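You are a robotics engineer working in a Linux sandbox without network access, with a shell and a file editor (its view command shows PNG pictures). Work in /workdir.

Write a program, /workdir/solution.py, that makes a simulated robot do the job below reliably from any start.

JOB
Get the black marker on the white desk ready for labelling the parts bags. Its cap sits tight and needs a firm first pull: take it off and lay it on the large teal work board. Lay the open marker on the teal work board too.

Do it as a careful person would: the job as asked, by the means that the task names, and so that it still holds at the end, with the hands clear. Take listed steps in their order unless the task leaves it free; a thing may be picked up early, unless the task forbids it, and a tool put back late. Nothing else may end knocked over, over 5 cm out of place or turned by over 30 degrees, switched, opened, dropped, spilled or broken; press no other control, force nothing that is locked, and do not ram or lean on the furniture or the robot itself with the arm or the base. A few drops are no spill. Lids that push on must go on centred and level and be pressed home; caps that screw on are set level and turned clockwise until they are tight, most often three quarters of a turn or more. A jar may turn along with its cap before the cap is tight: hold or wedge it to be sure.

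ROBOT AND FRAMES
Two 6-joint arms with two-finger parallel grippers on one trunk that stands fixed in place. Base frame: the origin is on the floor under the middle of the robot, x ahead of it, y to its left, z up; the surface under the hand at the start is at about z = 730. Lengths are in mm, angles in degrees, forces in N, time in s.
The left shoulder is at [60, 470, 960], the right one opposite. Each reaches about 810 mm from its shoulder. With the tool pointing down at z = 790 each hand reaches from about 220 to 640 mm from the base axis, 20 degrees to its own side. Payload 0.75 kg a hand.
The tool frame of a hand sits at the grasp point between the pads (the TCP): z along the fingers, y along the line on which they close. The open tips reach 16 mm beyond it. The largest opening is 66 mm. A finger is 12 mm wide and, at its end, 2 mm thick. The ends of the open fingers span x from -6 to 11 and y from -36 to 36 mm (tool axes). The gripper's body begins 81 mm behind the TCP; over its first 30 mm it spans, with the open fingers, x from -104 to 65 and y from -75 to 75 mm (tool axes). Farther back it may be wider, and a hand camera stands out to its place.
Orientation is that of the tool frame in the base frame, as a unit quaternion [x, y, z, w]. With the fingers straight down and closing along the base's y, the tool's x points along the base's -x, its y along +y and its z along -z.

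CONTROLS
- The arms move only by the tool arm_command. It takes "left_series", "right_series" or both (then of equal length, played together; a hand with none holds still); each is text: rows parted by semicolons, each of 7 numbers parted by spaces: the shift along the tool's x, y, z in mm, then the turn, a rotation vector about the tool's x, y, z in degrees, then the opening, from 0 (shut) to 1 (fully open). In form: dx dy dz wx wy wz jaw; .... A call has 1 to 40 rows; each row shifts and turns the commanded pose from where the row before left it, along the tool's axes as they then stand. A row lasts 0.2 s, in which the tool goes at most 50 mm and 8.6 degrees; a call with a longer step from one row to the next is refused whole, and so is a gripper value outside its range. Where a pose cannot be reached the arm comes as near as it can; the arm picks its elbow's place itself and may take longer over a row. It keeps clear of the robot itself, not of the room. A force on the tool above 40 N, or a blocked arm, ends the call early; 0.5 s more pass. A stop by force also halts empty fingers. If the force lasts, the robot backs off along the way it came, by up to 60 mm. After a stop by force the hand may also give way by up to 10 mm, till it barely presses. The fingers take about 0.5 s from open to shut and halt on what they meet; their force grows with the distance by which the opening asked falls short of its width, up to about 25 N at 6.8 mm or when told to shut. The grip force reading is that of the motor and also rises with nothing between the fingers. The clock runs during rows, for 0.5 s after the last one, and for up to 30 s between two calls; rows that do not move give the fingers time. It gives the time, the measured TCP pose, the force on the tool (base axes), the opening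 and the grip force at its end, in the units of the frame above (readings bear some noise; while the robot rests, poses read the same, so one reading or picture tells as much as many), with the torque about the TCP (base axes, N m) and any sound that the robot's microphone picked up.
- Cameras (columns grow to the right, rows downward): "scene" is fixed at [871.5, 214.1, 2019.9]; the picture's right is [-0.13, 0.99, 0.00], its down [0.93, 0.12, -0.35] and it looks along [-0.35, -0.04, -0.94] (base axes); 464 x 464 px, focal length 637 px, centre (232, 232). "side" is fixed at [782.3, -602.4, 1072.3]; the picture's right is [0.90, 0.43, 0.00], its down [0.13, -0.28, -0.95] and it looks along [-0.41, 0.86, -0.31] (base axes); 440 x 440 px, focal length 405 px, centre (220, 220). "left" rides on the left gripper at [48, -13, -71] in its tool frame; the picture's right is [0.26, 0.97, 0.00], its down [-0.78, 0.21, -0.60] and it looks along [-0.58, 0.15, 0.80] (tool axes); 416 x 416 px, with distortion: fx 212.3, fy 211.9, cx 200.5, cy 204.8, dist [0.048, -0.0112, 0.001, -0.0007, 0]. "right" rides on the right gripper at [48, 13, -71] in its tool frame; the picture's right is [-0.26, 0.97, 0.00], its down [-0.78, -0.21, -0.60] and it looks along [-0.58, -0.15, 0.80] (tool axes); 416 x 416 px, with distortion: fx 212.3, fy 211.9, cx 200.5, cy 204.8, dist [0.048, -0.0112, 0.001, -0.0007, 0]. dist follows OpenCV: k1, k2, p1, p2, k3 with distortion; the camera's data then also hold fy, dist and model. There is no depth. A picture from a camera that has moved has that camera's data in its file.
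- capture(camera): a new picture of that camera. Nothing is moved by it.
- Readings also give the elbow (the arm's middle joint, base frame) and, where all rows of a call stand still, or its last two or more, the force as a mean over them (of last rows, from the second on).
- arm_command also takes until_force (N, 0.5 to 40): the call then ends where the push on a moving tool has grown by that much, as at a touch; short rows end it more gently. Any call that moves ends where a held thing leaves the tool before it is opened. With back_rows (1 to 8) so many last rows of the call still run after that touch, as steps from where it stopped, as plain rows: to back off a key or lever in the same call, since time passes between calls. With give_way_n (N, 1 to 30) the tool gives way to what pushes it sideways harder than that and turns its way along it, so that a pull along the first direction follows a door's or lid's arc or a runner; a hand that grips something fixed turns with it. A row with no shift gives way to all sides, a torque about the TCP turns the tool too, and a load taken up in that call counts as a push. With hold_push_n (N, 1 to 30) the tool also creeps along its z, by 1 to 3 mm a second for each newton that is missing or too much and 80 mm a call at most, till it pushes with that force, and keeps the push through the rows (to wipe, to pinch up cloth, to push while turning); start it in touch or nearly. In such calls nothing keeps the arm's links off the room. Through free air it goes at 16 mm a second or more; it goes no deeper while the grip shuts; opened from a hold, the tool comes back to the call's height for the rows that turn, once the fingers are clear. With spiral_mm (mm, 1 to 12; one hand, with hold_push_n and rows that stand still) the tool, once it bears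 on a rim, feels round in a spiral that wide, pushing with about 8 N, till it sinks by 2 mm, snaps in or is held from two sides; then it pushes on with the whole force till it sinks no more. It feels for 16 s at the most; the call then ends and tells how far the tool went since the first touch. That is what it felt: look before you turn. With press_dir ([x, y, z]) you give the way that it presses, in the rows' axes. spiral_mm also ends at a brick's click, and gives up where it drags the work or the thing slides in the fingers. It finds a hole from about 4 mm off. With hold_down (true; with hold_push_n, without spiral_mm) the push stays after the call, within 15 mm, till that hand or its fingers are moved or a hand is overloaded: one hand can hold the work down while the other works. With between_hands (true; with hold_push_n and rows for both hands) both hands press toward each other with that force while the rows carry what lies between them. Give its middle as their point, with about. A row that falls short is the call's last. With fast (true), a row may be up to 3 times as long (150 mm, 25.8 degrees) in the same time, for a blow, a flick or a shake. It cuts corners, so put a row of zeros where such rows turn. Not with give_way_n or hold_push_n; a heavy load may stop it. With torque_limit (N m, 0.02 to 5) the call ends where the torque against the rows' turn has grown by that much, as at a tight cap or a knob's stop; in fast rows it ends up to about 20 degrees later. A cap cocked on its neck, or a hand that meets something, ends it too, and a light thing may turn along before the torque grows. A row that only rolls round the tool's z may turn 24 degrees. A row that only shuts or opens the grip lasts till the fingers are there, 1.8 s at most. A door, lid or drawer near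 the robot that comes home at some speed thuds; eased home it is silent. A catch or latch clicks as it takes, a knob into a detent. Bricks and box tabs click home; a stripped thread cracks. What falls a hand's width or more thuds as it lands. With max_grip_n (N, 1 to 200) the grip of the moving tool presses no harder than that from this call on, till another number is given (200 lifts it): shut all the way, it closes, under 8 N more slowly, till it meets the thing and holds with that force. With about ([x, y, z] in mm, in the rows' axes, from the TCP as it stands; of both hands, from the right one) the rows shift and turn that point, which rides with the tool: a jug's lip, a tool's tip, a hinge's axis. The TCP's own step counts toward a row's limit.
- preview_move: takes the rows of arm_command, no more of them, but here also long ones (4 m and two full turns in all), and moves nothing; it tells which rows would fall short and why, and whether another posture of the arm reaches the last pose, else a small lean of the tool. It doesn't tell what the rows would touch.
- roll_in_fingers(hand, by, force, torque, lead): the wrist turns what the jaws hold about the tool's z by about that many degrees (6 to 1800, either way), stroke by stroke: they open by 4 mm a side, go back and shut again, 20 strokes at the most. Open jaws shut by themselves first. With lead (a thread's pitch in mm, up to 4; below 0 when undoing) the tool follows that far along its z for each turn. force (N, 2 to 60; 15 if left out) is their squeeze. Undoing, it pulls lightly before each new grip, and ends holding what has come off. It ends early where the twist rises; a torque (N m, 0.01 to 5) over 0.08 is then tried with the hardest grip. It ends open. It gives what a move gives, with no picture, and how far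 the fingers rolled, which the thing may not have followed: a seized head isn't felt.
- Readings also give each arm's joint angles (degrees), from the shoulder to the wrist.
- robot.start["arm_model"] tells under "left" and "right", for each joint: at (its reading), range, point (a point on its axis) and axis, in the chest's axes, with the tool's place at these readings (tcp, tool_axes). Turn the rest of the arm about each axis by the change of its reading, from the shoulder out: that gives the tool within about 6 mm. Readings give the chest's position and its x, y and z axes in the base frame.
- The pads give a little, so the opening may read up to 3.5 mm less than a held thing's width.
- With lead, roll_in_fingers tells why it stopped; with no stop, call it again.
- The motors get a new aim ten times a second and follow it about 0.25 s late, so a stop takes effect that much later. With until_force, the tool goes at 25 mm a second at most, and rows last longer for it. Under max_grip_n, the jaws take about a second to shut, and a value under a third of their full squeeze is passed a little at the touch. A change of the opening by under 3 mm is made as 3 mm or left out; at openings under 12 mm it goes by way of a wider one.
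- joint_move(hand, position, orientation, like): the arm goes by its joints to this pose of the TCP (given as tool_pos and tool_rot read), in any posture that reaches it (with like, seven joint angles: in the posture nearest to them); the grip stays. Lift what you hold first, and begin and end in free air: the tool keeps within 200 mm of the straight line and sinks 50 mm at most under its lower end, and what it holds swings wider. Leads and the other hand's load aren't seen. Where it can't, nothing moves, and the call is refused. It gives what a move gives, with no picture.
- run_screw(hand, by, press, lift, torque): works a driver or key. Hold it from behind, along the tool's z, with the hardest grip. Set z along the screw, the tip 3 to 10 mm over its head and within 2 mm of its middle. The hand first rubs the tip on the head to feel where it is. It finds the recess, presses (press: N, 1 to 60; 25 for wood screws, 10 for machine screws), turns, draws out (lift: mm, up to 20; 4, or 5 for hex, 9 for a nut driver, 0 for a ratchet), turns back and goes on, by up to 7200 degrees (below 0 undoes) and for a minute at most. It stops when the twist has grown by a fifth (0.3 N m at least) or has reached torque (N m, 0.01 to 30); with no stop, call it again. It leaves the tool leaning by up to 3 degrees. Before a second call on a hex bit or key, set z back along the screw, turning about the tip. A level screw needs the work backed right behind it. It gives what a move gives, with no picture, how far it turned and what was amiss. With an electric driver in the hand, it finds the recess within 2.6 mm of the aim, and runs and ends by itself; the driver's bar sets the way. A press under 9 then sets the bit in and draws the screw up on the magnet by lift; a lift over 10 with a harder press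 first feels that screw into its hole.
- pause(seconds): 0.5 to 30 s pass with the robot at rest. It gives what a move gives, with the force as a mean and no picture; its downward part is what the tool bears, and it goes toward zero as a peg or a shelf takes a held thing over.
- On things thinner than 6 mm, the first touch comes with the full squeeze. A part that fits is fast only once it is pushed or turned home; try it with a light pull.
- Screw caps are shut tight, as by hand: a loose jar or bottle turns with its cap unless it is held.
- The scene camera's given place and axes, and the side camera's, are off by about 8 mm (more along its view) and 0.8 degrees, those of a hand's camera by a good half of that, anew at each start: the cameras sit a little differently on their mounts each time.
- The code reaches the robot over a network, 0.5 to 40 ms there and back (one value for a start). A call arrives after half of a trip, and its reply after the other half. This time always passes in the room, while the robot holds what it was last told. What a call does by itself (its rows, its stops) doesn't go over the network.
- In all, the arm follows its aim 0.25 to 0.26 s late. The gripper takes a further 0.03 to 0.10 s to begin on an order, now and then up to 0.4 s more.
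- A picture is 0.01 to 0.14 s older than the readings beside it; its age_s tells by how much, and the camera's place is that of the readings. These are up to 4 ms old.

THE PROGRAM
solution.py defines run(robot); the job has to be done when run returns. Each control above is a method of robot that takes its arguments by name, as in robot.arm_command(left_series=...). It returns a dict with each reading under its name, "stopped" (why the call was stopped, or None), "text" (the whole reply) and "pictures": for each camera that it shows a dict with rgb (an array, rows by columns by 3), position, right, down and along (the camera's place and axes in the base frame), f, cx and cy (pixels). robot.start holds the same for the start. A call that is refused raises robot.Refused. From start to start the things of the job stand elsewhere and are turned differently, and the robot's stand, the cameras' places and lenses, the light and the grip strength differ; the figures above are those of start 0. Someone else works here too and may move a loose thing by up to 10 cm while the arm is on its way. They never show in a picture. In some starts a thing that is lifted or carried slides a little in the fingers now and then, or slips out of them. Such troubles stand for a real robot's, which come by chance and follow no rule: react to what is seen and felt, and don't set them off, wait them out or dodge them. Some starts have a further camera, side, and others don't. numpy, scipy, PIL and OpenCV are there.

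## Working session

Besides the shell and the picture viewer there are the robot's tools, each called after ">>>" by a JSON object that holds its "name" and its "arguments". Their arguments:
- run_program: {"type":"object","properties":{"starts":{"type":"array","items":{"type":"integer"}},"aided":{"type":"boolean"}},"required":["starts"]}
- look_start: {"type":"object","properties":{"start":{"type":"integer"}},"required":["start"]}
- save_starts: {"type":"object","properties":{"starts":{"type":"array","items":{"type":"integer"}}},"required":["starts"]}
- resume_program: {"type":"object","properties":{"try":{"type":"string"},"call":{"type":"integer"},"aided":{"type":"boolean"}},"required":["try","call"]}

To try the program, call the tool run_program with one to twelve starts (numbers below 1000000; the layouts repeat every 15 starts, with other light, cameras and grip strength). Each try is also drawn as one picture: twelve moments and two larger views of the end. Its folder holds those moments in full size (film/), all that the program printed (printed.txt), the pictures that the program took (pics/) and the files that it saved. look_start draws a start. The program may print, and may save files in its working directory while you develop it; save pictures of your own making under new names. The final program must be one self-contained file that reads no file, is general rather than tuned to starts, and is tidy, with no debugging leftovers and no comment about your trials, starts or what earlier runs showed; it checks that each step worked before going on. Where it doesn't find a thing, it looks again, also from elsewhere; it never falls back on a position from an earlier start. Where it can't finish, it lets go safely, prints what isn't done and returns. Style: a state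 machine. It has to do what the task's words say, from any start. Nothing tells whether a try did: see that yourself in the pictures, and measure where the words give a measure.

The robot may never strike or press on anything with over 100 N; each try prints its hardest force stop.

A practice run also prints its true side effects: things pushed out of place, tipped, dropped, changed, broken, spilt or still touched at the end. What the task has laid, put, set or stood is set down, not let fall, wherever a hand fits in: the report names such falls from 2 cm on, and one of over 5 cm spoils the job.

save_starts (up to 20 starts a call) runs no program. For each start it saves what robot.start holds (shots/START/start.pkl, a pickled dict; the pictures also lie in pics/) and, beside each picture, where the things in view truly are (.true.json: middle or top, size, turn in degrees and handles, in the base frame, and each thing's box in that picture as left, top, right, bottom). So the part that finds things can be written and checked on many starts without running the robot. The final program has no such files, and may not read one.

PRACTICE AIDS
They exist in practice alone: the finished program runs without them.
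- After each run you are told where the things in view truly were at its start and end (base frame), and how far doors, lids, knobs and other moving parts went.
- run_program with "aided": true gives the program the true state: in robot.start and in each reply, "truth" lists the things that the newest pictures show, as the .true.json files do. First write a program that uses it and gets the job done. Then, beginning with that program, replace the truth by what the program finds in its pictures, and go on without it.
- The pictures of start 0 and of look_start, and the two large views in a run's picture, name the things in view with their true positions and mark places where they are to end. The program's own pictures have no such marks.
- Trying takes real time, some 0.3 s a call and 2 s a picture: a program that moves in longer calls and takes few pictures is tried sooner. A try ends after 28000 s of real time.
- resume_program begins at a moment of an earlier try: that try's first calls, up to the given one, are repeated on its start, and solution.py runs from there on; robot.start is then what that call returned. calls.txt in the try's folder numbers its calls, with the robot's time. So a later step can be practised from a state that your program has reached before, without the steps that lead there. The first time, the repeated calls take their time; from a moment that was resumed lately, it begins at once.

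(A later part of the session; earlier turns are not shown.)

```bash
cd /workdir; cat src/c_motion.py
```

```text
# ---------------------------------------------------------------------------------- moving

LEAN = 35.0                 # of a working hand from upright, fingers toward its heading
MOUNT_BEHIND = 150.0        # how far behind the toe the hand's low bracket hangs
LOOK_HEIGHT = 110.0         # toe heights over the surface
AIM_HEIGHT = 26.0
CARRY_HEIGHT = 16.0
PARK = {"left": ((330.0, 270.0, 880.0), -90.0), "right": ((330.0, -270.0, 880.0), 90.0)}
PARK_LEAN = 15.0
NARROW_OPENING = 32.0
HOLDING_RANGE = (5.5, 16.0)


class Setback(Exception):
    """A step did not work."""


def tool_axes(heading, lean=LEAN):
    """The tool's axes (columns) when it leans toward a heading with its camera on top."""
    angles = np.stack(np.broadcast_arrays(heading, 180.0 - lean, 180.0), -1)
    return Rotation.from_euler("ZYZ", angles, degrees=True).as_matrix()


class Kinematics:
    """One arm's geometry; every method takes many postures at once."""
    SHOULDER, ELBOW, FOREARM, WRIST, ROLL = 1, 3, 4, 5, 6

    def __init__(self, model, chest, chest_axes):
        to_base = np.array(chest_axes, float)
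        self.home = np.array(model["at"], float)
        self.low, self.high = np.array(model["range"], float).T
        self.moving = np.flatnonzero(self.high > self.low)
        self.points = chest + np.array(model["point"]) @ to_base
        self.hinges = np.array(model["axis"]) @ to_base
        self.tcp = chest + np.array(model["tcp"]) @ to_base
        self.axes = Rotation.from_matrix((np.array(model["tool_axes"]) @ to_base).T).as_matrix()

    def forward(self, joints):
        """TCP, tool axes, and each moving joint's point and axis."""
        turn, shift = np.tile(np.eye(3), (len(joints), 1, 1)), np.zeros((len(joints), 3))
        points, hinges = [], []
        for j in self.moving:
            points.append(turn @ self.points[j] + shift)
            hinges.append(turn @ self.hinges[j])
            angle = np.radians(joints[:, j] - self.home[j])
            turn = turn @ Rotation.from_rotvec(np.outer(angle, self.hinges[j])).as_matrix()
            shift = points[-1] - turn @ self.points[j]
        return turn @ self.tcp + shift, turn @ self.axes, np.stack(points, 1), np.stack(hinges, 1)

    def solve(self, toes, axes):
        """Joint angles for these toe poses, and which are well within the arm's ranges."""
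        toes = np.atleast_2d(toes)
        axes = np.broadcast_to(axes, (len(toes), 3, 3))
        wanted = toes - axes @ TOE
        joints = np.tile(self.home, (len(toes), 1))
        for _ in range(16):
            tcp, now, points, hinges = self.forward(joints)
            twist = Rotation.from_matrix(axes @ now.transpose(0, 2, 1)).as_rotvec()
            error = np.hstack([(wanted - tcp) / 200, twist])
            rates = np.dstack([np.cross(hinges, tcp[:, None] - points) / 200, hinges])
            step = np.linalg.solve(rates @ rates.transpose(0, 2, 1) + 2e-3 * np.eye(6), rates @ error[..., None])[..., 0]
            joints[:, self.moving] += np.degrees(step / np.maximum(1, abs(step).max(1, keepdims=True) / 0.6))
            joints[:, self.ELBOW] = np.clip(joints[:, self.ELBOW], 10, 170)
        flipped = joints[:, self.WRIST] < 0
        joints[flipped, self.WRIST] *= -1
        joints[np.ix_(flipped, [self.FOREARM, self.ROLL])] += 180
        joints = wrap(joints)
        room = np.minimum(joints - self.low, self.high - joints)[:, self.moving].min(1)
        return joints, (abs(error).max(1) < 0.01) & (room > 3) & (joints[:, self.WRIST] > 12)


class Rig:
    """The robot's latest readings, and moves of one or both arms."""

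    def __init__(self, robot):
        self.robot = robot
        self.readings = dict(robot.start)
        self.arms = {side: Arm(self, side) for side in ("left", "right")}

    def other(self, arm):
        return self.arms["left" if arm.side == "right" else "right"]

    def capture(self, camera):
        reply = self.robot.capture(camera=camera)
        self.readings.update(reply)
        return View(reply["pictures"][camera])

    def follow(self, paths):
        """Play paths of (TCP, axes), one per arm and equally long, as steps from the present pose."""
        series = {arm.side + "_series": arm.rows(path) for arm, path in paths.items()}
        count = len(next(iter(series.values())))
        for first in range(0, count, 40):
            reply = self.robot.arm_command(**{name: "; ".join(rows[first:first + 40]) for name, rows in series.items()})
            self.readings.update(reply)
            for arm in self.arms.values():
                arm.check_hold()
            if reply["stopped"]:
                raise Setback(reply["stopped"])

    def shift(self, shifts, pace=12.0):
        """Move arms straight by these amounts, at so many mm a row."""
        count = int(max(np.linalg.norm(shift) for shift in shifts.values()) / pace) + 1
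        self.follow({arm: arm.line(shift, 0.0, count) for arm, shift in shifts.items()})

    def rise(self, heights):
        """Raise arms until their toes are at these heights; joint friction swallows the first steps."""
        for _ in range(14):
            lack = {arm: z - arm.toe[2] for arm, z in heights.items() if z - arm.toe[2] > 1.0}
            if not lack:
                return
            self.shift({arm: UP * max(gap, 4.0) for arm, gap in lack.items()})
        raise Setback("a hand does not rise")


class Arm:
    """One arm with its gripper and hand camera."""

    def __init__(self, rig, side):
        start = rig.robot.start
        self.rig, self.side = rig, side
        self.model = Kinematics(start["arm_model"][side], np.array(start["chest position"]), start["chest axes"])
        self.jaw = 1.0
        self.holds = None           # name of the thing in the fingers
        self.camera_shift, self.camera_fit = np.zeros(3), 0.0
        self.height_error = 0.0     # read minus true height, learnt by touch
        self.views = []             # recent (view, toe) pairs

    def reading(self, name):
        return np.array(self.rig.readings[f"{self.side}_{name}"], float)

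    @property
    def axes(self):
        return Rotation.from_quat(self.reading("tool_rot")).as_matrix()

    @property
    def toe(self):
        return self.reading("tool_pos") + self.axes @ TOE

    @property
    def heading(self):
        return heading_of(self.axes[:, 0])

    @property
    def opening(self):
        return float(self.reading("width"))

    def look(self):
        """A picture from the hand camera, set right by the fingertips and with the fingers masked."""
        view = self.rig.capture(self.side)
        position, axes = self.reading("tool_pos"), self.axes
        if self.camera_fit < 0.85 and self.opening > MAX_OPENING - 2:
            shift, fit = camera_offset(view, position, axes, self.opening)
            if fit > max(self.camera_fit, 0.5):
                self.camera_shift, self.camera_fit = shift, fit
        view.origin += axes @ self.camera_shift
        for side in (-1, 1):
            view.hide(position + finger_edges(side, self.opening, 75.0).reshape(-1, 3) @ axes.T)
        self.views = self.views[-7:] + [(view, self.toe)]
        return view

    def outline(self):
        """Points that enclose the hand, the forearm and the upper arm."""
        joints = self.model.forward(self.reading("joint angles")[None])[2][0]
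        cube = np.array([[x, y, z] for x in (-1, 1) for y in (-1, 1) for z in (-1, 1)])
        hand = np.vstack([cube * [30, 55, 20], cube * [110, 95, 60] + [-20, 0, -130]])
        return [self.reading("tool_pos") + hand @ self.axes.T,
                np.vstack([joints[4] + 65 * cube, joints[2] + 65 * cube]),
                np.vstack([joints[2] + 65 * cube, joints[1] + 65 * cube])]

    def line(self, shift, turn, count):
        """A path that shifts the toe and turns the hand about the upright through it."""
        path = []
        for part in np.linspace(0, 1, count + 1):
            axes = Rotation.from_euler("z", part * turn, degrees=True).as_matrix() @ self.axes
            path.append((self.toe + part * np.asarray(shift) - axes @ TOE, axes))
        return path

    def rows(self, path):
        rows = []
        for (here, axes), (there, new_axes) in zip(path, path[1:]):
            turn = Rotation.from_matrix(axes.T @ new_axes).as_rotvec(degrees=True)
            rows.append(" ".join(f"{value:.3f}" for value in (*(axes.T @ (there - here)), *turn, self.jaw)))
        return rows

    def move(self, shift, turn=0.0, pace=12.0):
        count = int(max(np.linalg.norm(shift) / pace, abs(turn) / 5)) + 1
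        self.rig.follow({self: self.line(shift, turn, count)})

    def check_hold(self):
        if self.holds and self.opening < HOLDING_RANGE[0]:
            lost, self.holds = self.holds, None
            raise Setback(f"the {lost} left the {self.side} hand")

    def set_opening(self, opening, rows=1):
        """Move the fingers to an opening in so many even steps."""
        first = self.opening if self.jaw == 0 else self.jaw * MAX_OPENING
        for width in np.linspace(first, opening, rows + 1)[1:]:
            self.jaw = float(np.clip(width / MAX_OPENING, 0, 1))
            self.rig.follow({self: self.line(np.zeros(3), 0.0, 2)})

    def grip(self, name):
        self.set_opening(0.0)
        if not HOLDING_RANGE[0] < self.opening < HOLDING_RANGE[1]:
            raise Setback(f"the {self.side} hand missed the {name}")
        self.holds = name

    def release(self):
        self.holds = None
        self.set_opening(NARROW_OPENING, rows=3)

    def travel(self, toe, heading, lean=LEAN):
        """Swing the empty hand through the air to a pose, joint by joint, never dipping on the way."""
        goal, fine = self.model.solve(toe, tool_axes(heading, lean))
        if not fine[0]:
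            raise Setback(f"the {self.side} hand cannot reach {np.round(toe)}")
        start = self.reading("joint angles")
        count = int(abs(goal[0] - start).max() / 7) + 2
        while True:
            tcp, axes = self.model.forward(np.linspace(start, goal[0], count + 1))[:2]
            turns = Rotation.from_matrix(axes[:-1].transpose(0, 2, 1) @ axes[1:]).magnitude()
            if np.degrees(turns.max()) < 8 and np.linalg.norm(np.diff(tcp, axis=0), axis=1).max() < 30:
                break
            count += 2
        tcp[:, 2] = np.maximum(tcp[:, 2], np.linspace(tcp[0, 2], tcp[-1, 2], count + 1))
        self.rig.follow({self: list(zip(tcp, axes))})

    def back_off(self):
        """Go straight up from the work and open fully."""
        self.rig.rise({self: DESK_Z + BOARD_THICKNESS + 30})
        self.jaw = 1.0
        self.move(UP * max(DESK_Z + LOOK_HEIGHT - self.toe[2], 0.0), pace=25.0)

    def park(self):
        toe, heading = PARK[self.side]
        if np.linalg.norm(self.toe - toe) > 35:
            self.back_off()
            self.travel(np.array(toe), heading, PARK_LEAN)

    def sink(self, xy, z, heading):
        """Go down to a height while steering the toe over a place."""
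        for _ in range(12):
            miss, gap = xy - self.toe[:2], self.toe[2] - z
            turn = wrap(heading - self.heading)
            if gap < 2 and np.linalg.norm(miss) < 1.5 and abs(turn) < 2:
                return
            drop = gap if gap < 30 else gap - 15
            self.move([*miss, -max(drop, 0.0)], turn if abs(turn) > 1 else 0.0)

    def touch_down(self, xy, level):
        """Feel down to the surface in short steps, then take the push off without lifting."""
        free_force, stalled = None, 0.0
        while self.toe[2] > level + self.height_error - 22:
            before = self.toe[2]
            step = 4.0 if before > level + self.height_error + 14 else 2.0
            steer = np.clip(0.6 * (xy - self.toe[:2]), -2, 2) if stalled < 1.5 else np.zeros(2)
            self.move([*steer, -step])
            progress, force = before - self.toe[2], self.reading("contact_force")[2]
            if progress > 0.6 * step:
                free_force = force if free_force is None else max(force, free_force - 0.5)
                stalled = 0.0
                continue
            stalled += step - progress
            pressing = free_force is not None and force > free_force + 3.5 and stalled > 3
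            if pressing or stalled > (10 if free_force is not None else 36):
                self.move(UP * min(stalled - 1.0, 8.0))
                return
        raise Setback(f"the {self.side} hand felt no surface")

    def carry(self, xy, z, heading):
        """Take the held thing to a place in short legs, holding a height against the joints' play."""
        for _ in range(40):
            way, turn = xy - self.toe[:2], wrap(heading - self.heading)
            if np.linalg.norm(way) < 4 and abs(turn) < 3:
                return
            part = 1 / max(1.0, np.linalg.norm(way) / 22, abs(turn) / 15)
            self.move([*(part * way), z - self.toe[2]], part * turn)
        raise Setback(f"the {self.side} hand does not get to its place")
```

```bash
cd /workdir; cat src/d_plan.py
```

```text
# ---------------------------------------------------------------------------------- planning

TAIL_GRIP = 26.0            # how far from an end the fingers take hold
FRONT_GRIP = 46.0
CAP_GRIP = 15.0
PULL_STROKE = 30.0          # of each hand


@dataclass
class Thing:
    """The capped marker, the open marker or the cap as seen; a marker's first end is its tail."""
    name: str
    rod: Rod
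    board_share: float      # how much of the ground round it is bare board

    @property
    def level(self):
        return DESK_Z + (BOARD_THICKNESS if self.board_share > 0.5 else 0.0)

    @property
    def on_board(self):
        return self.board_share > 0.85


def board_share(view, rod, z):
    grid = Grid(rod.centre, rod.length / 2 + 14, 14, 1.0, rod.heading)
    colour, seen = view.sample(grid.xy, z)
    gap = rod.distance(grid.xy)
    ring = seen & (gap > 9) & (gap < 13)
    return float(np.mean(tealness(cv2.blur(colour, (3, 3)))[ring] > 0.17)) if ring.any() else 0.0


def find_thing(view, names, centre, radius, height_error=0.0):
    """The rod near a place that best fits one of the named things, or None."""
    z = DESK_Z + height_error + AXIS_HEIGHT
    best, least = None, 1.0
    for rod in find_rods(view, z, centre, radius):
        share = board_share(view, rod, z)
        if share > 0.5:
            level = z + BOARD_THICKNESS
            rod = trace_rod(view, level, view.shifted(rod.centre, z, level), rod.heading)
        if not rod or not all(rod.free):
            continue
        if rod.length < 70:
            name = "cap"
        else:
            if rod.end_widths[0] > rod.end_widths[1]:
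                rod = rod.flipped()
            name = "capped marker" if "marker" not in names or rod.end_widths[1] > 1.08 * rod.width else "marker"
            if "capped marker" not in names:
                name = "marker"
            if name == "marker":
                rod = rod.flipped()
        misfit = abs(rod.length - LENGTH[name]) / (6 + 0.12 * LENGTH[name]) + (1 - rod.quality)
        if name in names and misfit < least:
            best, least = Thing(name, rod, share), misfit
    return best


class Ground:
    """A map from a fixed camera: the bare board, what stands on the board, and the bare desk."""

    def __init__(self, view):
        self.grid = Grid((560, 30), 400, 560, 2.0)
        colour, seen = view.sample(self.grid.xy, DESK_Z + BOARD_THICKNESS)
        colour = cv2.GaussianBlur(colour, (0, 0), 1.0)
        teal = cv2.morphologyEx((seen & (tealness(colour) > 0.2)).astype(np.uint8), cv2.MORPH_OPEN, disc(3))
        count, labels, stats, _ = cv2.connectedComponentsWithStats(teal)
        areas = stats[1:, cv2.CC_STAT_AREA] * self.grid.step ** 2
        if count < 2 or areas.max() < 150 * 150:
            raise Setback("the work board is not in sight")
        self.board = labels == 1 + areas.argmax()
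        outline = cv2.boxPoints(cv2.minAreaRect(cv2.findNonZero(self.board.astype(np.uint8))))
        whole = cv2.fillConvexPoly(np.zeros_like(teal), np.rint(outline).astype(np.int32), 1) > 0
        self.bags = cv2.morphologyEx((whole & ~self.board).astype(np.uint8), cv2.MORPH_OPEN, disc(13)) > 0
        pale = cv2.morphologyEx(colour.min(2), cv2.MORPH_CLOSE, disc(3)) > 0.62
        self.desk = seen & pale & ~whole & (abs(tealness(colour)) < 0.1)
        self.crowding = cv2.blur(self.bags.astype(np.float32), (45, 45))

    def room(self, area):
        """Distance from each place to the border of an area."""
        return cv2.distanceTransform(area.astype(np.uint8), cv2.DIST_L2, 5) * self.grid.step

    def mount_risk(self, toes, headings):
        """How much of a hand's low bracket would hang over the bags."""
        return self.grid.read(self.crowding, toes - MOUNT_BEHIND * unit(headings).T)

    def offset(self, arm):
        """What to add to map places to get this arm's readings, from its views of the board."""
        evidence = np.zeros(self.board.shape, np.float32)
        for view, toe in arm.views:
            colour, seen = view.sample(self.grid.xy, DESK_Z + BOARD_THICKNESS + arm.height_error)
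            vote = 2 * ramp(tealness(colour), 0.08, 0.24) - 1
            gap = np.linalg.norm(self.grid.xy - toe[:2], axis=-1)
            lit = seen & (colour.max(2) > 0.3) & (gap < 220)
            evidence += lit * vote / (1 + (gap / 90) ** 2) / (1 + ((toe[2] - DESK_Z) / 70) ** 2)
        span = 35
        expected = np.pad(2 * self.board.astype(np.float32) - 1, span, constant_values=-1)
        shifts = -Grid((0, 0), span * self.grid.step, span * self.grid.step, self.grid.step).xy
        match = cv2.matchTemplate(expected, evidence, cv2.TM_CCORR) - 0.3 * np.linalg.norm(shifts, axis=-1)
        return shifts[np.unravel_index(match.argmax(), match.shape)]


@dataclass
class Hold:
    """A way to take a thing: by this arm, from one end, the hand heading toward the other."""
    arm: Arm
    thing: Thing
    rod: Rod                # runs along the hand's heading
    inset: float            # of the toe from the rod's first end
    lean: float = LEAN

    @property
    def toe(self):
        return self.rod.ends[0] + self.inset * unit(self.rod.heading)

    @property
    def extent(self):
        """Where the thing begins and ends, from the toe along the heading."""
        return -self.inset, LENGTH[self.thing.name] - self.inset

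    def reachable(self, stroke=0.0):
        """Whether the arm can look, go down, and draw back by a stroke."""
        back = self.toe - stroke * unit(self.rod.heading)
        level = self.thing.level
        toes = [[*self.toe, level], [*self.toe, level + LOOK_HEIGHT], [*back, level + CARRY_HEIGHT]]
        return bool(self.arm.model.solve(np.array(toes), tool_axes(self.rod.heading, self.lean))[1].all())


@dataclass
class Spot:
    """Where to set a held thing down, in the map."""
    toe: np.ndarray
    heading: float
    merit: float


def uncapping_holds(rig, ground, marker):
    """Holds on the barrel and on the cap if both hands can work on the marker where it lies."""
    rod = marker.rod
    if abs(abs(rod.heading) - 90) > 28:
        return None
    barrel_arm = rig.arms["right" if rod.heading > 0 else "left"]
    holds = Hold(barrel_arm, marker, rod, TAIL_GRIP), Hold(rig.other(barrel_arm), marker, rod.flipped(), CAP_GRIP)
    if all(hold.reachable(PULL_STROKE) and ground.mount_risk(hold.toe, hold.rod.heading) < 0.3 for hold in holds):
        return holds
    return None


def best_spot(ground, area, hold, extent, start, headings, offset=np.zeros(2)):
    """The spot in an area with ample room round the thing to which the arm can carry it, or None.

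    start is the toe's place and heading now, offset takes map places to the arm's readings."""
    room = ground.room(area)
    places = ground.grid.xy[::3, ::3][room[::3, ::3] > 16]
    toes, turns = np.repeat(places, len(headings), 0), np.tile(headings, len(places))
    ways = unit(turns).T
    clearance = np.min([ground.grid.read(room, toes + along * ways) for along in np.linspace(*extent, 7)], 0)
    turning = wrap(turns - start[1])
    merit = (np.minimum(clearance, 42) - 0.03 * np.linalg.norm(toes + offset - start[0], axis=1)
             - 0.04 * abs(turning) - 12 * ground.mount_risk(toes, turns))
    model = hold.arm.model
    wrists = toes + offset - 200 * np.sin(np.radians(hold.lean)) * ways
    fit = (clearance > 12) & (np.linalg.norm(wrists - model.points[model.SHOULDER, :2], axis=1) < 590)
    order = np.flatnonzero(fit)[np.argsort(-merit[fit])][:6000]
    parts = np.linspace(0, 1, 6)
    for batch in np.array_split(order, len(order) // 400 + 1):
        if not len(batch):
            break
        path = start[0] + parts[:, None, None] * (toes[batch] + offset - start[0])
        level = np.full(path.shape[:2], DESK_Z + BOARD_THICKNESS)
        axes = tool_axes((start[1] + np.outer(parts, turning[batch])).ravel(), hold.lean)
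        joints, fine = model.solve(np.dstack([path, level]).reshape(-1, 3), axes)
        fine = fine.reshape(level.shape)[1:].all(0)
        smooth = abs(np.diff(joints.reshape(*level.shape, -1), axis=0)).max((0, 2)) < 60
        if (fine & smooth).any():
            pick = batch[np.argmax(fine & smooth)]
            return Spot(toes[pick], float(turns[pick]), float(merit[pick]))
    return None


def board_spot(ground, hold, extent, start, offset=np.zeros(2), keep_free=None):
    area = ground.board if keep_free is None else ground.board & (keep_free.distance(ground.grid.xy) > 20)
    return best_spot(ground, area, hold, extent, start, start[1] + np.arange(-100, 101, 5.0), offset)


def desk_spot(ground, hold, extent, start, offset=np.zeros(2)):
    """A spot on the desk between the arms, the thing lying across the robot's front."""
    x, y = np.moveaxis(ground.grid.xy, -1, 0)
    between_arms = (x > 290) & (x < 470) & (abs(y) < 130)
    itself = hold.thing.rod.distance(ground.grid.xy + offset) < 25
    area = between_arms & (ground.desk | (itself & (ground.room(~ground.board) > 10)))
    return best_spot(ground, area, hold, extent, start, np.array([-90.0, 90.0]), offset)


def carrying_hold(rig, ground, thing, to_board):
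    """The best one-handed hold for moving a thing, and whether it gets the thing to the board."""
    insets = (CAP_GRIP, CAP_GRIP) if thing.name == "cap" else (TAIL_GRIP, FRONT_GRIP)
    holds = [Hold(arm, thing, rod, inset, lean) for arm in rig.arms.values() for lean in (LEAN, 20.0)
             for rod, inset in zip((thing.rod, thing.rod.flipped()), insets)]
    holds = [hold for hold in holds if hold.reachable()]
    for find_spot in (board_spot, desk_spot) if to_board else (desk_spot,):
        rated = []
        for hold in holds:
            spot = find_spot(ground, hold, hold.extent, (hold.toe, hold.rod.heading))
            if spot:
                rated.append((spot.merit - 30 * ground.mount_risk(hold.toe, hold.rod.heading) + 0.2 * hold.lean, hold))
        if rated:
            return max(rated, key=lambda pair: pair[0])[1], find_spot is board_spot
    raise Setback(f"no hand can move the {thing.name} from where it lies")
```

```bash
cd /workdir; cat src/e_job.py; cat dev/hooks.py
```

```text
# ---------------------------------------------------------------------------------- the job

WORK_CENTRE = np.array([480.0, 30.0])
WORK_RADIUS = 330.0
MAX_SURVEYS = 12


class State(Enum):
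    SURVEY = auto()         # find the things and decide what is still to do
    INSPECT = auto()        # look at the next thing with a hand camera and choose how to take it
    GRIP_BARREL = auto()
    GRIP_CAP = auto()
    PULL = auto()
    LAY_CAP = auto()
    LAY_MARKER = auto()
    MOVE_THING = auto()     # one hand brings a thing to the board, or to where both hands reach it
    RECOVER = auto()        # set down what is held and draw back
    DONE = auto()
    FAILED = auto()


class Job:
    """The state machine. Each state is a method of its name that returns the next state."""

    def __init__(self, robot):
        self.rig = Rig(robot)
        self.fixed_cameras = [name for name in ("scene", "side") if name in robot.start["pictures"]]
        self.ground = None
        self.thing = None           # what is to be handled next
        self.holds = ()             # how
        self.to_board = False
        self.uncapped = False
        self.last_place = {}        # of the marker and of the cap
        self.to_do = "the cap is not off, and nothing is laid on the board"
        self.surveys = 0

    def run(self):
        state = State.SURVEY
        while state not in (State.DONE, State.FAILED):
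            print(state.name)
            try:
                state = getattr(self, state.name.lower())()
            except (Setback, self.rig.robot.Refused) as setback:
                print("Setback:", setback)
                state = State.RECOVER
        print("Done: the cap and the open marker lie on the work board." if state is State.DONE
              else f"Not done: {self.to_do}.")

    # ---- states

    def survey(self):
        self.surveys += 1
        if self.surveys > MAX_SURVEYS:
            return State.FAILED
        self.park()
        view = self.fixed_view("scene")
        self.ground = Ground(view)
        names = ("marker",) if self.uncapped else ("capped marker", "marker") if "cap" in self.last_place else ("capped marker",)
        marker = self.locate(view, names, self.last_place.get("marker", WORK_CENTRE), WORK_RADIUS)
        self.last_place["marker"] = marker.rod.centre
        self.thing = marker
        if marker.name == "capped marker":
            return State.INSPECT
        self.to_do = "the cap is off but not on the board"
        cap = self.locate(view, ("cap",), self.last_place["cap"], 160.0)
        self.uncapped = True
        self.last_place["cap"] = cap.rod.centre
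        if not cap.on_board:
            self.thing = cap
            return State.INSPECT
        self.to_do = "the cap is on the board but the open marker is not"
        return State.DONE if marker.on_board else State.INSPECT

    def inspect(self):
        for _ in range(4):
            state = self.choose_holds()
            hold = self.holds[0]
            arm = hold.arm
            self.rig.other(arm).park()
            arm.travel(np.array([*hold.toe, DESK_Z + LOOK_HEIGHT]), hold.rod.heading, hold.lean)
            seen = find_thing(arm.look(), (self.thing.name,), self.thing.rod.centre, 130.0, arm.height_error)
            if not seen:
                raise Setback(f"the {self.thing.name} is not where it was")
            if seen.name == "cap":
                seen.rod = seen.rod.facing(self.thing.rod.heading)
            moved = np.linalg.norm(seen.rod.centre - self.thing.rod.centre)
            turned = abs(wrap(seen.rod.heading - self.thing.rod.heading))
            self.thing = seen
            if moved < 50 and turned < 12:
                self.holds = tuple(replace(old, thing=seen, rod=seen.rod.facing(old.rod.heading)) for old in self.holds)
                return state
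        raise Setback(f"the {self.thing.name} keeps moving")

    def grip_barrel(self):
        self.take(self.holds[0], "marker")
        return State.GRIP_CAP

    def grip_cap(self):
        barrel, cap = self.holds
        way = unit(barrel.arm.heading)
        ends = barrel.arm.toe[:2] + np.outer(barrel.extent, way)
        cap.rod = replace(barrel.rod, ends=ends).flipped()
        cap.arm.travel(np.array([*cap.toe, DESK_Z + LOOK_HEIGHT]), cap.rod.heading)
        self.take(cap, "cap", capture=30.0)
        return State.PULL

    def pull(self):
        barrel, cap = (hold.arm for hold in self.holds)
        self.last_place["cap"] = cap.toe[:2]
        rest = {arm: arm.toe[2] for arm in (barrel, cap)}
        span = np.linalg.norm(cap.toe - barrel.toe)
        for height in (2.0, 10.0):
            self.rig.rise({arm: z + height for arm, z in rest.items()})
        way = np.append(unit(barrel.heading), 0.0)
        for _ in range(16):
            self.rig.shift({barrel: -6 * way, cap: 6 * way}, pace=4.0)
            if np.linalg.norm(cap.toe - barrel.toe) > span + 2 * PULL_STROKE:
                self.uncapped = True
                self.to_do = "the cap is off but not on the board"
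                return State.LAY_CAP
        raise Setback("the cap does not come off")

    def lay_cap(self):
        barrel, cap = self.holds
        marker_extent = -barrel.inset, LENGTH["marker"] - barrel.inset
        offset = self.ground.offset(barrel.arm)
        spot = board_spot(self.ground, barrel, marker_extent, (barrel.arm.toe[:2], barrel.arm.heading), offset)
        keep_free = spot and replace(barrel.rod, ends=spot.toe + np.outer(marker_extent, unit(spot.heading)))
        rod = self.lay(cap, "cap", (-cap.inset, LENGTH["cap"] - cap.inset), keep_free)
        self.ground.board &= rod.distance(self.ground.grid.xy + self.ground.offset(cap.arm)) > 8
        self.to_do = "the cap is on the board but the open marker is not"
        cap.arm.park()
        return State.LAY_MARKER

    def lay_marker(self):
        barrel = self.holds[0]
        self.lay(barrel, "marker", (-barrel.inset, LENGTH["marker"] - barrel.inset))
        return State.SURVEY

    def move_thing(self):
        hold = self.holds[0]
        name = "cap" if hold.thing.name == "cap" else "marker"
        self.take(hold, name)
        if self.to_board:
            self.lay(hold, name, hold.extent)
        else:
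            arm = hold.arm
            offset = self.ground.offset(arm)
            spot = desk_spot(self.ground, hold, hold.extent, (arm.toe[:2], arm.heading), offset)
            if not spot:
                raise Setback(f"no room on the desk for the {name}")
            self.carry(arm, spot.toe + offset, spot.heading)
            self.set_down(arm, DESK_Z)
        return State.SURVEY

    def recover(self):
        for arm in self.rig.arms.values():
            try:
                if arm.holds:
                    self.set_down(arm, DESK_Z)
                arm.back_off()
            except (Setback, self.rig.robot.Refused) as setback:
                print("Setback:", setback)
        return State.SURVEY

    # ---- steps

    def park(self):
        for arm in self.rig.arms.values():
            arm.park()

    def fixed_view(self, camera):
        return self.rig.capture(camera)

    def locate(self, view, names, centre, radius):
        thing = find_thing(view, names, centre, radius)
        if not thing:
            raise Setback(f"the {names[0]} is not in sight")
        return thing

    def choose_holds(self):
        """Decide how to take the next thing; returns the state that does it."""
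        capped = self.thing.name == "capped marker"
        self.holds = capped and uncapping_holds(self.rig, self.ground, self.thing)
        if self.holds:
            return State.GRIP_BARREL
        hold, self.to_board = carrying_hold(self.rig, self.ground, self.thing, not capped)
        self.holds = (hold,)
        return State.MOVE_THING

    def aim(self, hold, z, capture):
        """Look again at the end of the rod that the hand is about to take."""
        view = hold.arm.look()
        way = unit(hold.rod.heading)
        found = []
        for rod in find_rods(view, z + AXIS_HEIGHT, hold.toe, capture + 12):
            rod = rod.facing(hold.rod.heading)
            long_enough = rod.length > 0.4 * LENGTH[hold.thing.name]
            if rod.free[0] and long_enough and unit(rod.heading) @ way > 0.9:
                found.append((np.linalg.norm(rod.ends[0] - hold.rod.ends[0]), rod))
        moved, rod = min(found, key=lambda pair: pair[0], default=(np.inf, None))
        if moved > capture:
            raise Setback(f"the {hold.thing.name} is not where it was")
        hold.rod = rod

    def take(self, hold, name, capture=0.0):
        """Steer the fingers round a rod by sight, feel down to the surface, and grip."""
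        arm, level = hold.arm, hold.thing.level
        if capture:
            self.aim(hold, level + arm.height_error, capture)
        arm.sink(hold.toe, level + arm.height_error + AIM_HEIGHT + 14, hold.rod.heading)
        self.aim(hold, level + arm.height_error, 22.0)
        arm.jaw = NARROW_OPENING / MAX_OPENING
        for _ in range(3):
            arm.sink(hold.toe, level + arm.height_error + AIM_HEIGHT, hold.rod.heading)
            arm.touch_down(hold.toe, level)
            self.aim(hold, arm.toe[2], 18.0)
            miss = Grid((0, 0), 0, 0, 1, hold.rod.heading).axes @ (hold.toe - arm.toe[:2])
            if abs(miss[0]) < 5 and abs(miss[1]) < 3.5:
                arm.height_error = float(np.clip(arm.toe[2] - level, -12, 12))
                hold.inset -= miss[0]
                arm.grip(name)
                self.last_place[name] = hold.rod.centre
                return
            self.rig.rise({arm: arm.toe[2] + AIM_HEIGHT})
        raise Setback(f"the {arm.side} hand does not settle round the {name}")

    def carry(self, arm, xy, heading):
        z = DESK_Z + BOARD_THICKNESS + arm.height_error + CARRY_HEIGHT
        name = arm.holds
        try:
            self.rig.rise({arm: z})
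            arm.carry(xy, z, heading)
        finally:
            self.last_place[name] = arm.toe[:2]

    def set_down(self, arm, level):
        self.last_place[arm.holds] = arm.toe[:2]
        arm.touch_down(arm.toe[:2], level)
        arm.release()
        self.rig.rise({arm: arm.toe[2] + AIM_HEIGHT})

    def lay(self, hold, name, extent, keep_free=None):
        """Carry the held thing to the bare board, set it down there, and see that it lies there."""
        arm = hold.arm
        for _ in range(3):
            offset = self.ground.offset(arm)
            spot = board_spot(self.ground, hold, extent, (arm.toe[:2], arm.heading), offset, keep_free)
            if not spot:
                raise Setback(f"no room within reach on the board for the {name}")
            self.carry(arm, spot.toe + offset, spot.heading)
            arm.look()
            if np.linalg.norm(self.ground.offset(arm) - offset) < 9:
                break
        self.set_down(arm, DESK_Z + BOARD_THICKNESS)
        centre = arm.toe[:2] + np.mean(extent) * unit(arm.heading)
        arm.back_off()
        thing = find_thing(arm.look(), (name,), centre, 70.0, arm.height_error)
        if not thing or not thing.on_board:
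            raise Setback(f"the {name} is not seen on the board")
        self.last_place[name] = thing.rod.centre
        return thing.rod


def run(robot):
    Job(robot).run()


# ================= development hooks
import pickle, traceback, time as _time
np.set_printoptions(precision=1, suppress=True, linewidth=220)
_LOG = []
_F = open('trace.txt', 'w')
_print = print
def print(*a):
    _print(*a); _print(*a, file=_F)
def dbg(*a): _print('   ', *a, file=_F)
def _show(r): return f"[c={r.centre} h={r.heading:.1f} L={r.length:.1f} w={r.width:.1f} ew={np.array(r.end_widths)} free={r.free} q={r.quality:.2f}]"
class _Proxy:
    def __init__(s, r): s.r = r; s.start = r.start; s.Refused = r.Refused; s.n = 0; _LOG.append(('start', {}, r.start))
    def capture(s, **k):
        r = s.r.capture(**k); s.n += 1; _LOG.append(('capture', k, r)); dbg('#', s.n, 'capture', k['camera'], 'log', len(_LOG) - 1); return r
    def arm_command(s, **k):
        r = s.r.arm_command(**k); s.n += 1; _LOG.append(('arm', k, r))
        for h in ('left', 'right'):
            if h + '_series' in k:
                R = Rotation.from_quat(r[h + '_tool_rot']).as_matrix()
                rows = np.array([[float(x) for x in row.split()] for row in k[h + '_series'].split(';')])
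                dbg(f"#{s.n} {h[0]} t={r['t']:.1f} d={R @ rows[:, :3].sum(0)} toe={np.array(r[h + '_tool_pos']) + R @ TOE} h={heading_of(R[:, 0]):.1f} F={np.array(r[h + '_contact_force'])} w={r[h + '_width']} g={r[h + '_grip_force']}", r['stopped'] or '', *[l for l in r['text'].split('\n') if ':' not in l or 'sound' in l or 'hear' in l])
        return r
    def __getattr__(s, n): return getattr(s.r, n)
def _wrap(owner, name, fmt):
    f = owner[name] if isinstance(owner, dict) else getattr(owner, name)
    def g(*a, **k):
        t = _time.process_time(); r = f(*a, **k); dbg('>', name, fmt(a, r), f'({_time.process_time() - t:.1f}s)'); return r
    if isinstance(owner, dict): owner[name] = g
    else: setattr(owner, name, g)
_wrap(globals(), 'find_thing', lambda a, r: r and f'{r.name} {_show(r.rod)} share={r.board_share:.2f}')
_wrap(globals(), 'camera_offset', lambda a, r: r)
_wrap(globals(), 'best_spot', lambda a, r: (a[2].arm.side, a[2].lean, r))
_wrap(Ground, 'offset', lambda a, r: (a[1].side, r))
_wrap(Job, 'aim', lambda a, r: f'{_show(a[1].rod)} want={a[1].toe} miss={a[1].toe - a[1].arm.toe[:2]}')
_run = run
def run(robot):
    p = _Proxy(robot)
    try:
        if 'scenario' in globals(): scenario(p)
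        else: _run(p)
    except Exception:
        print(traceback.format_exc())
    _F.close()
    pickle.dump(_LOG, open('log.pkl', 'wb'))
```

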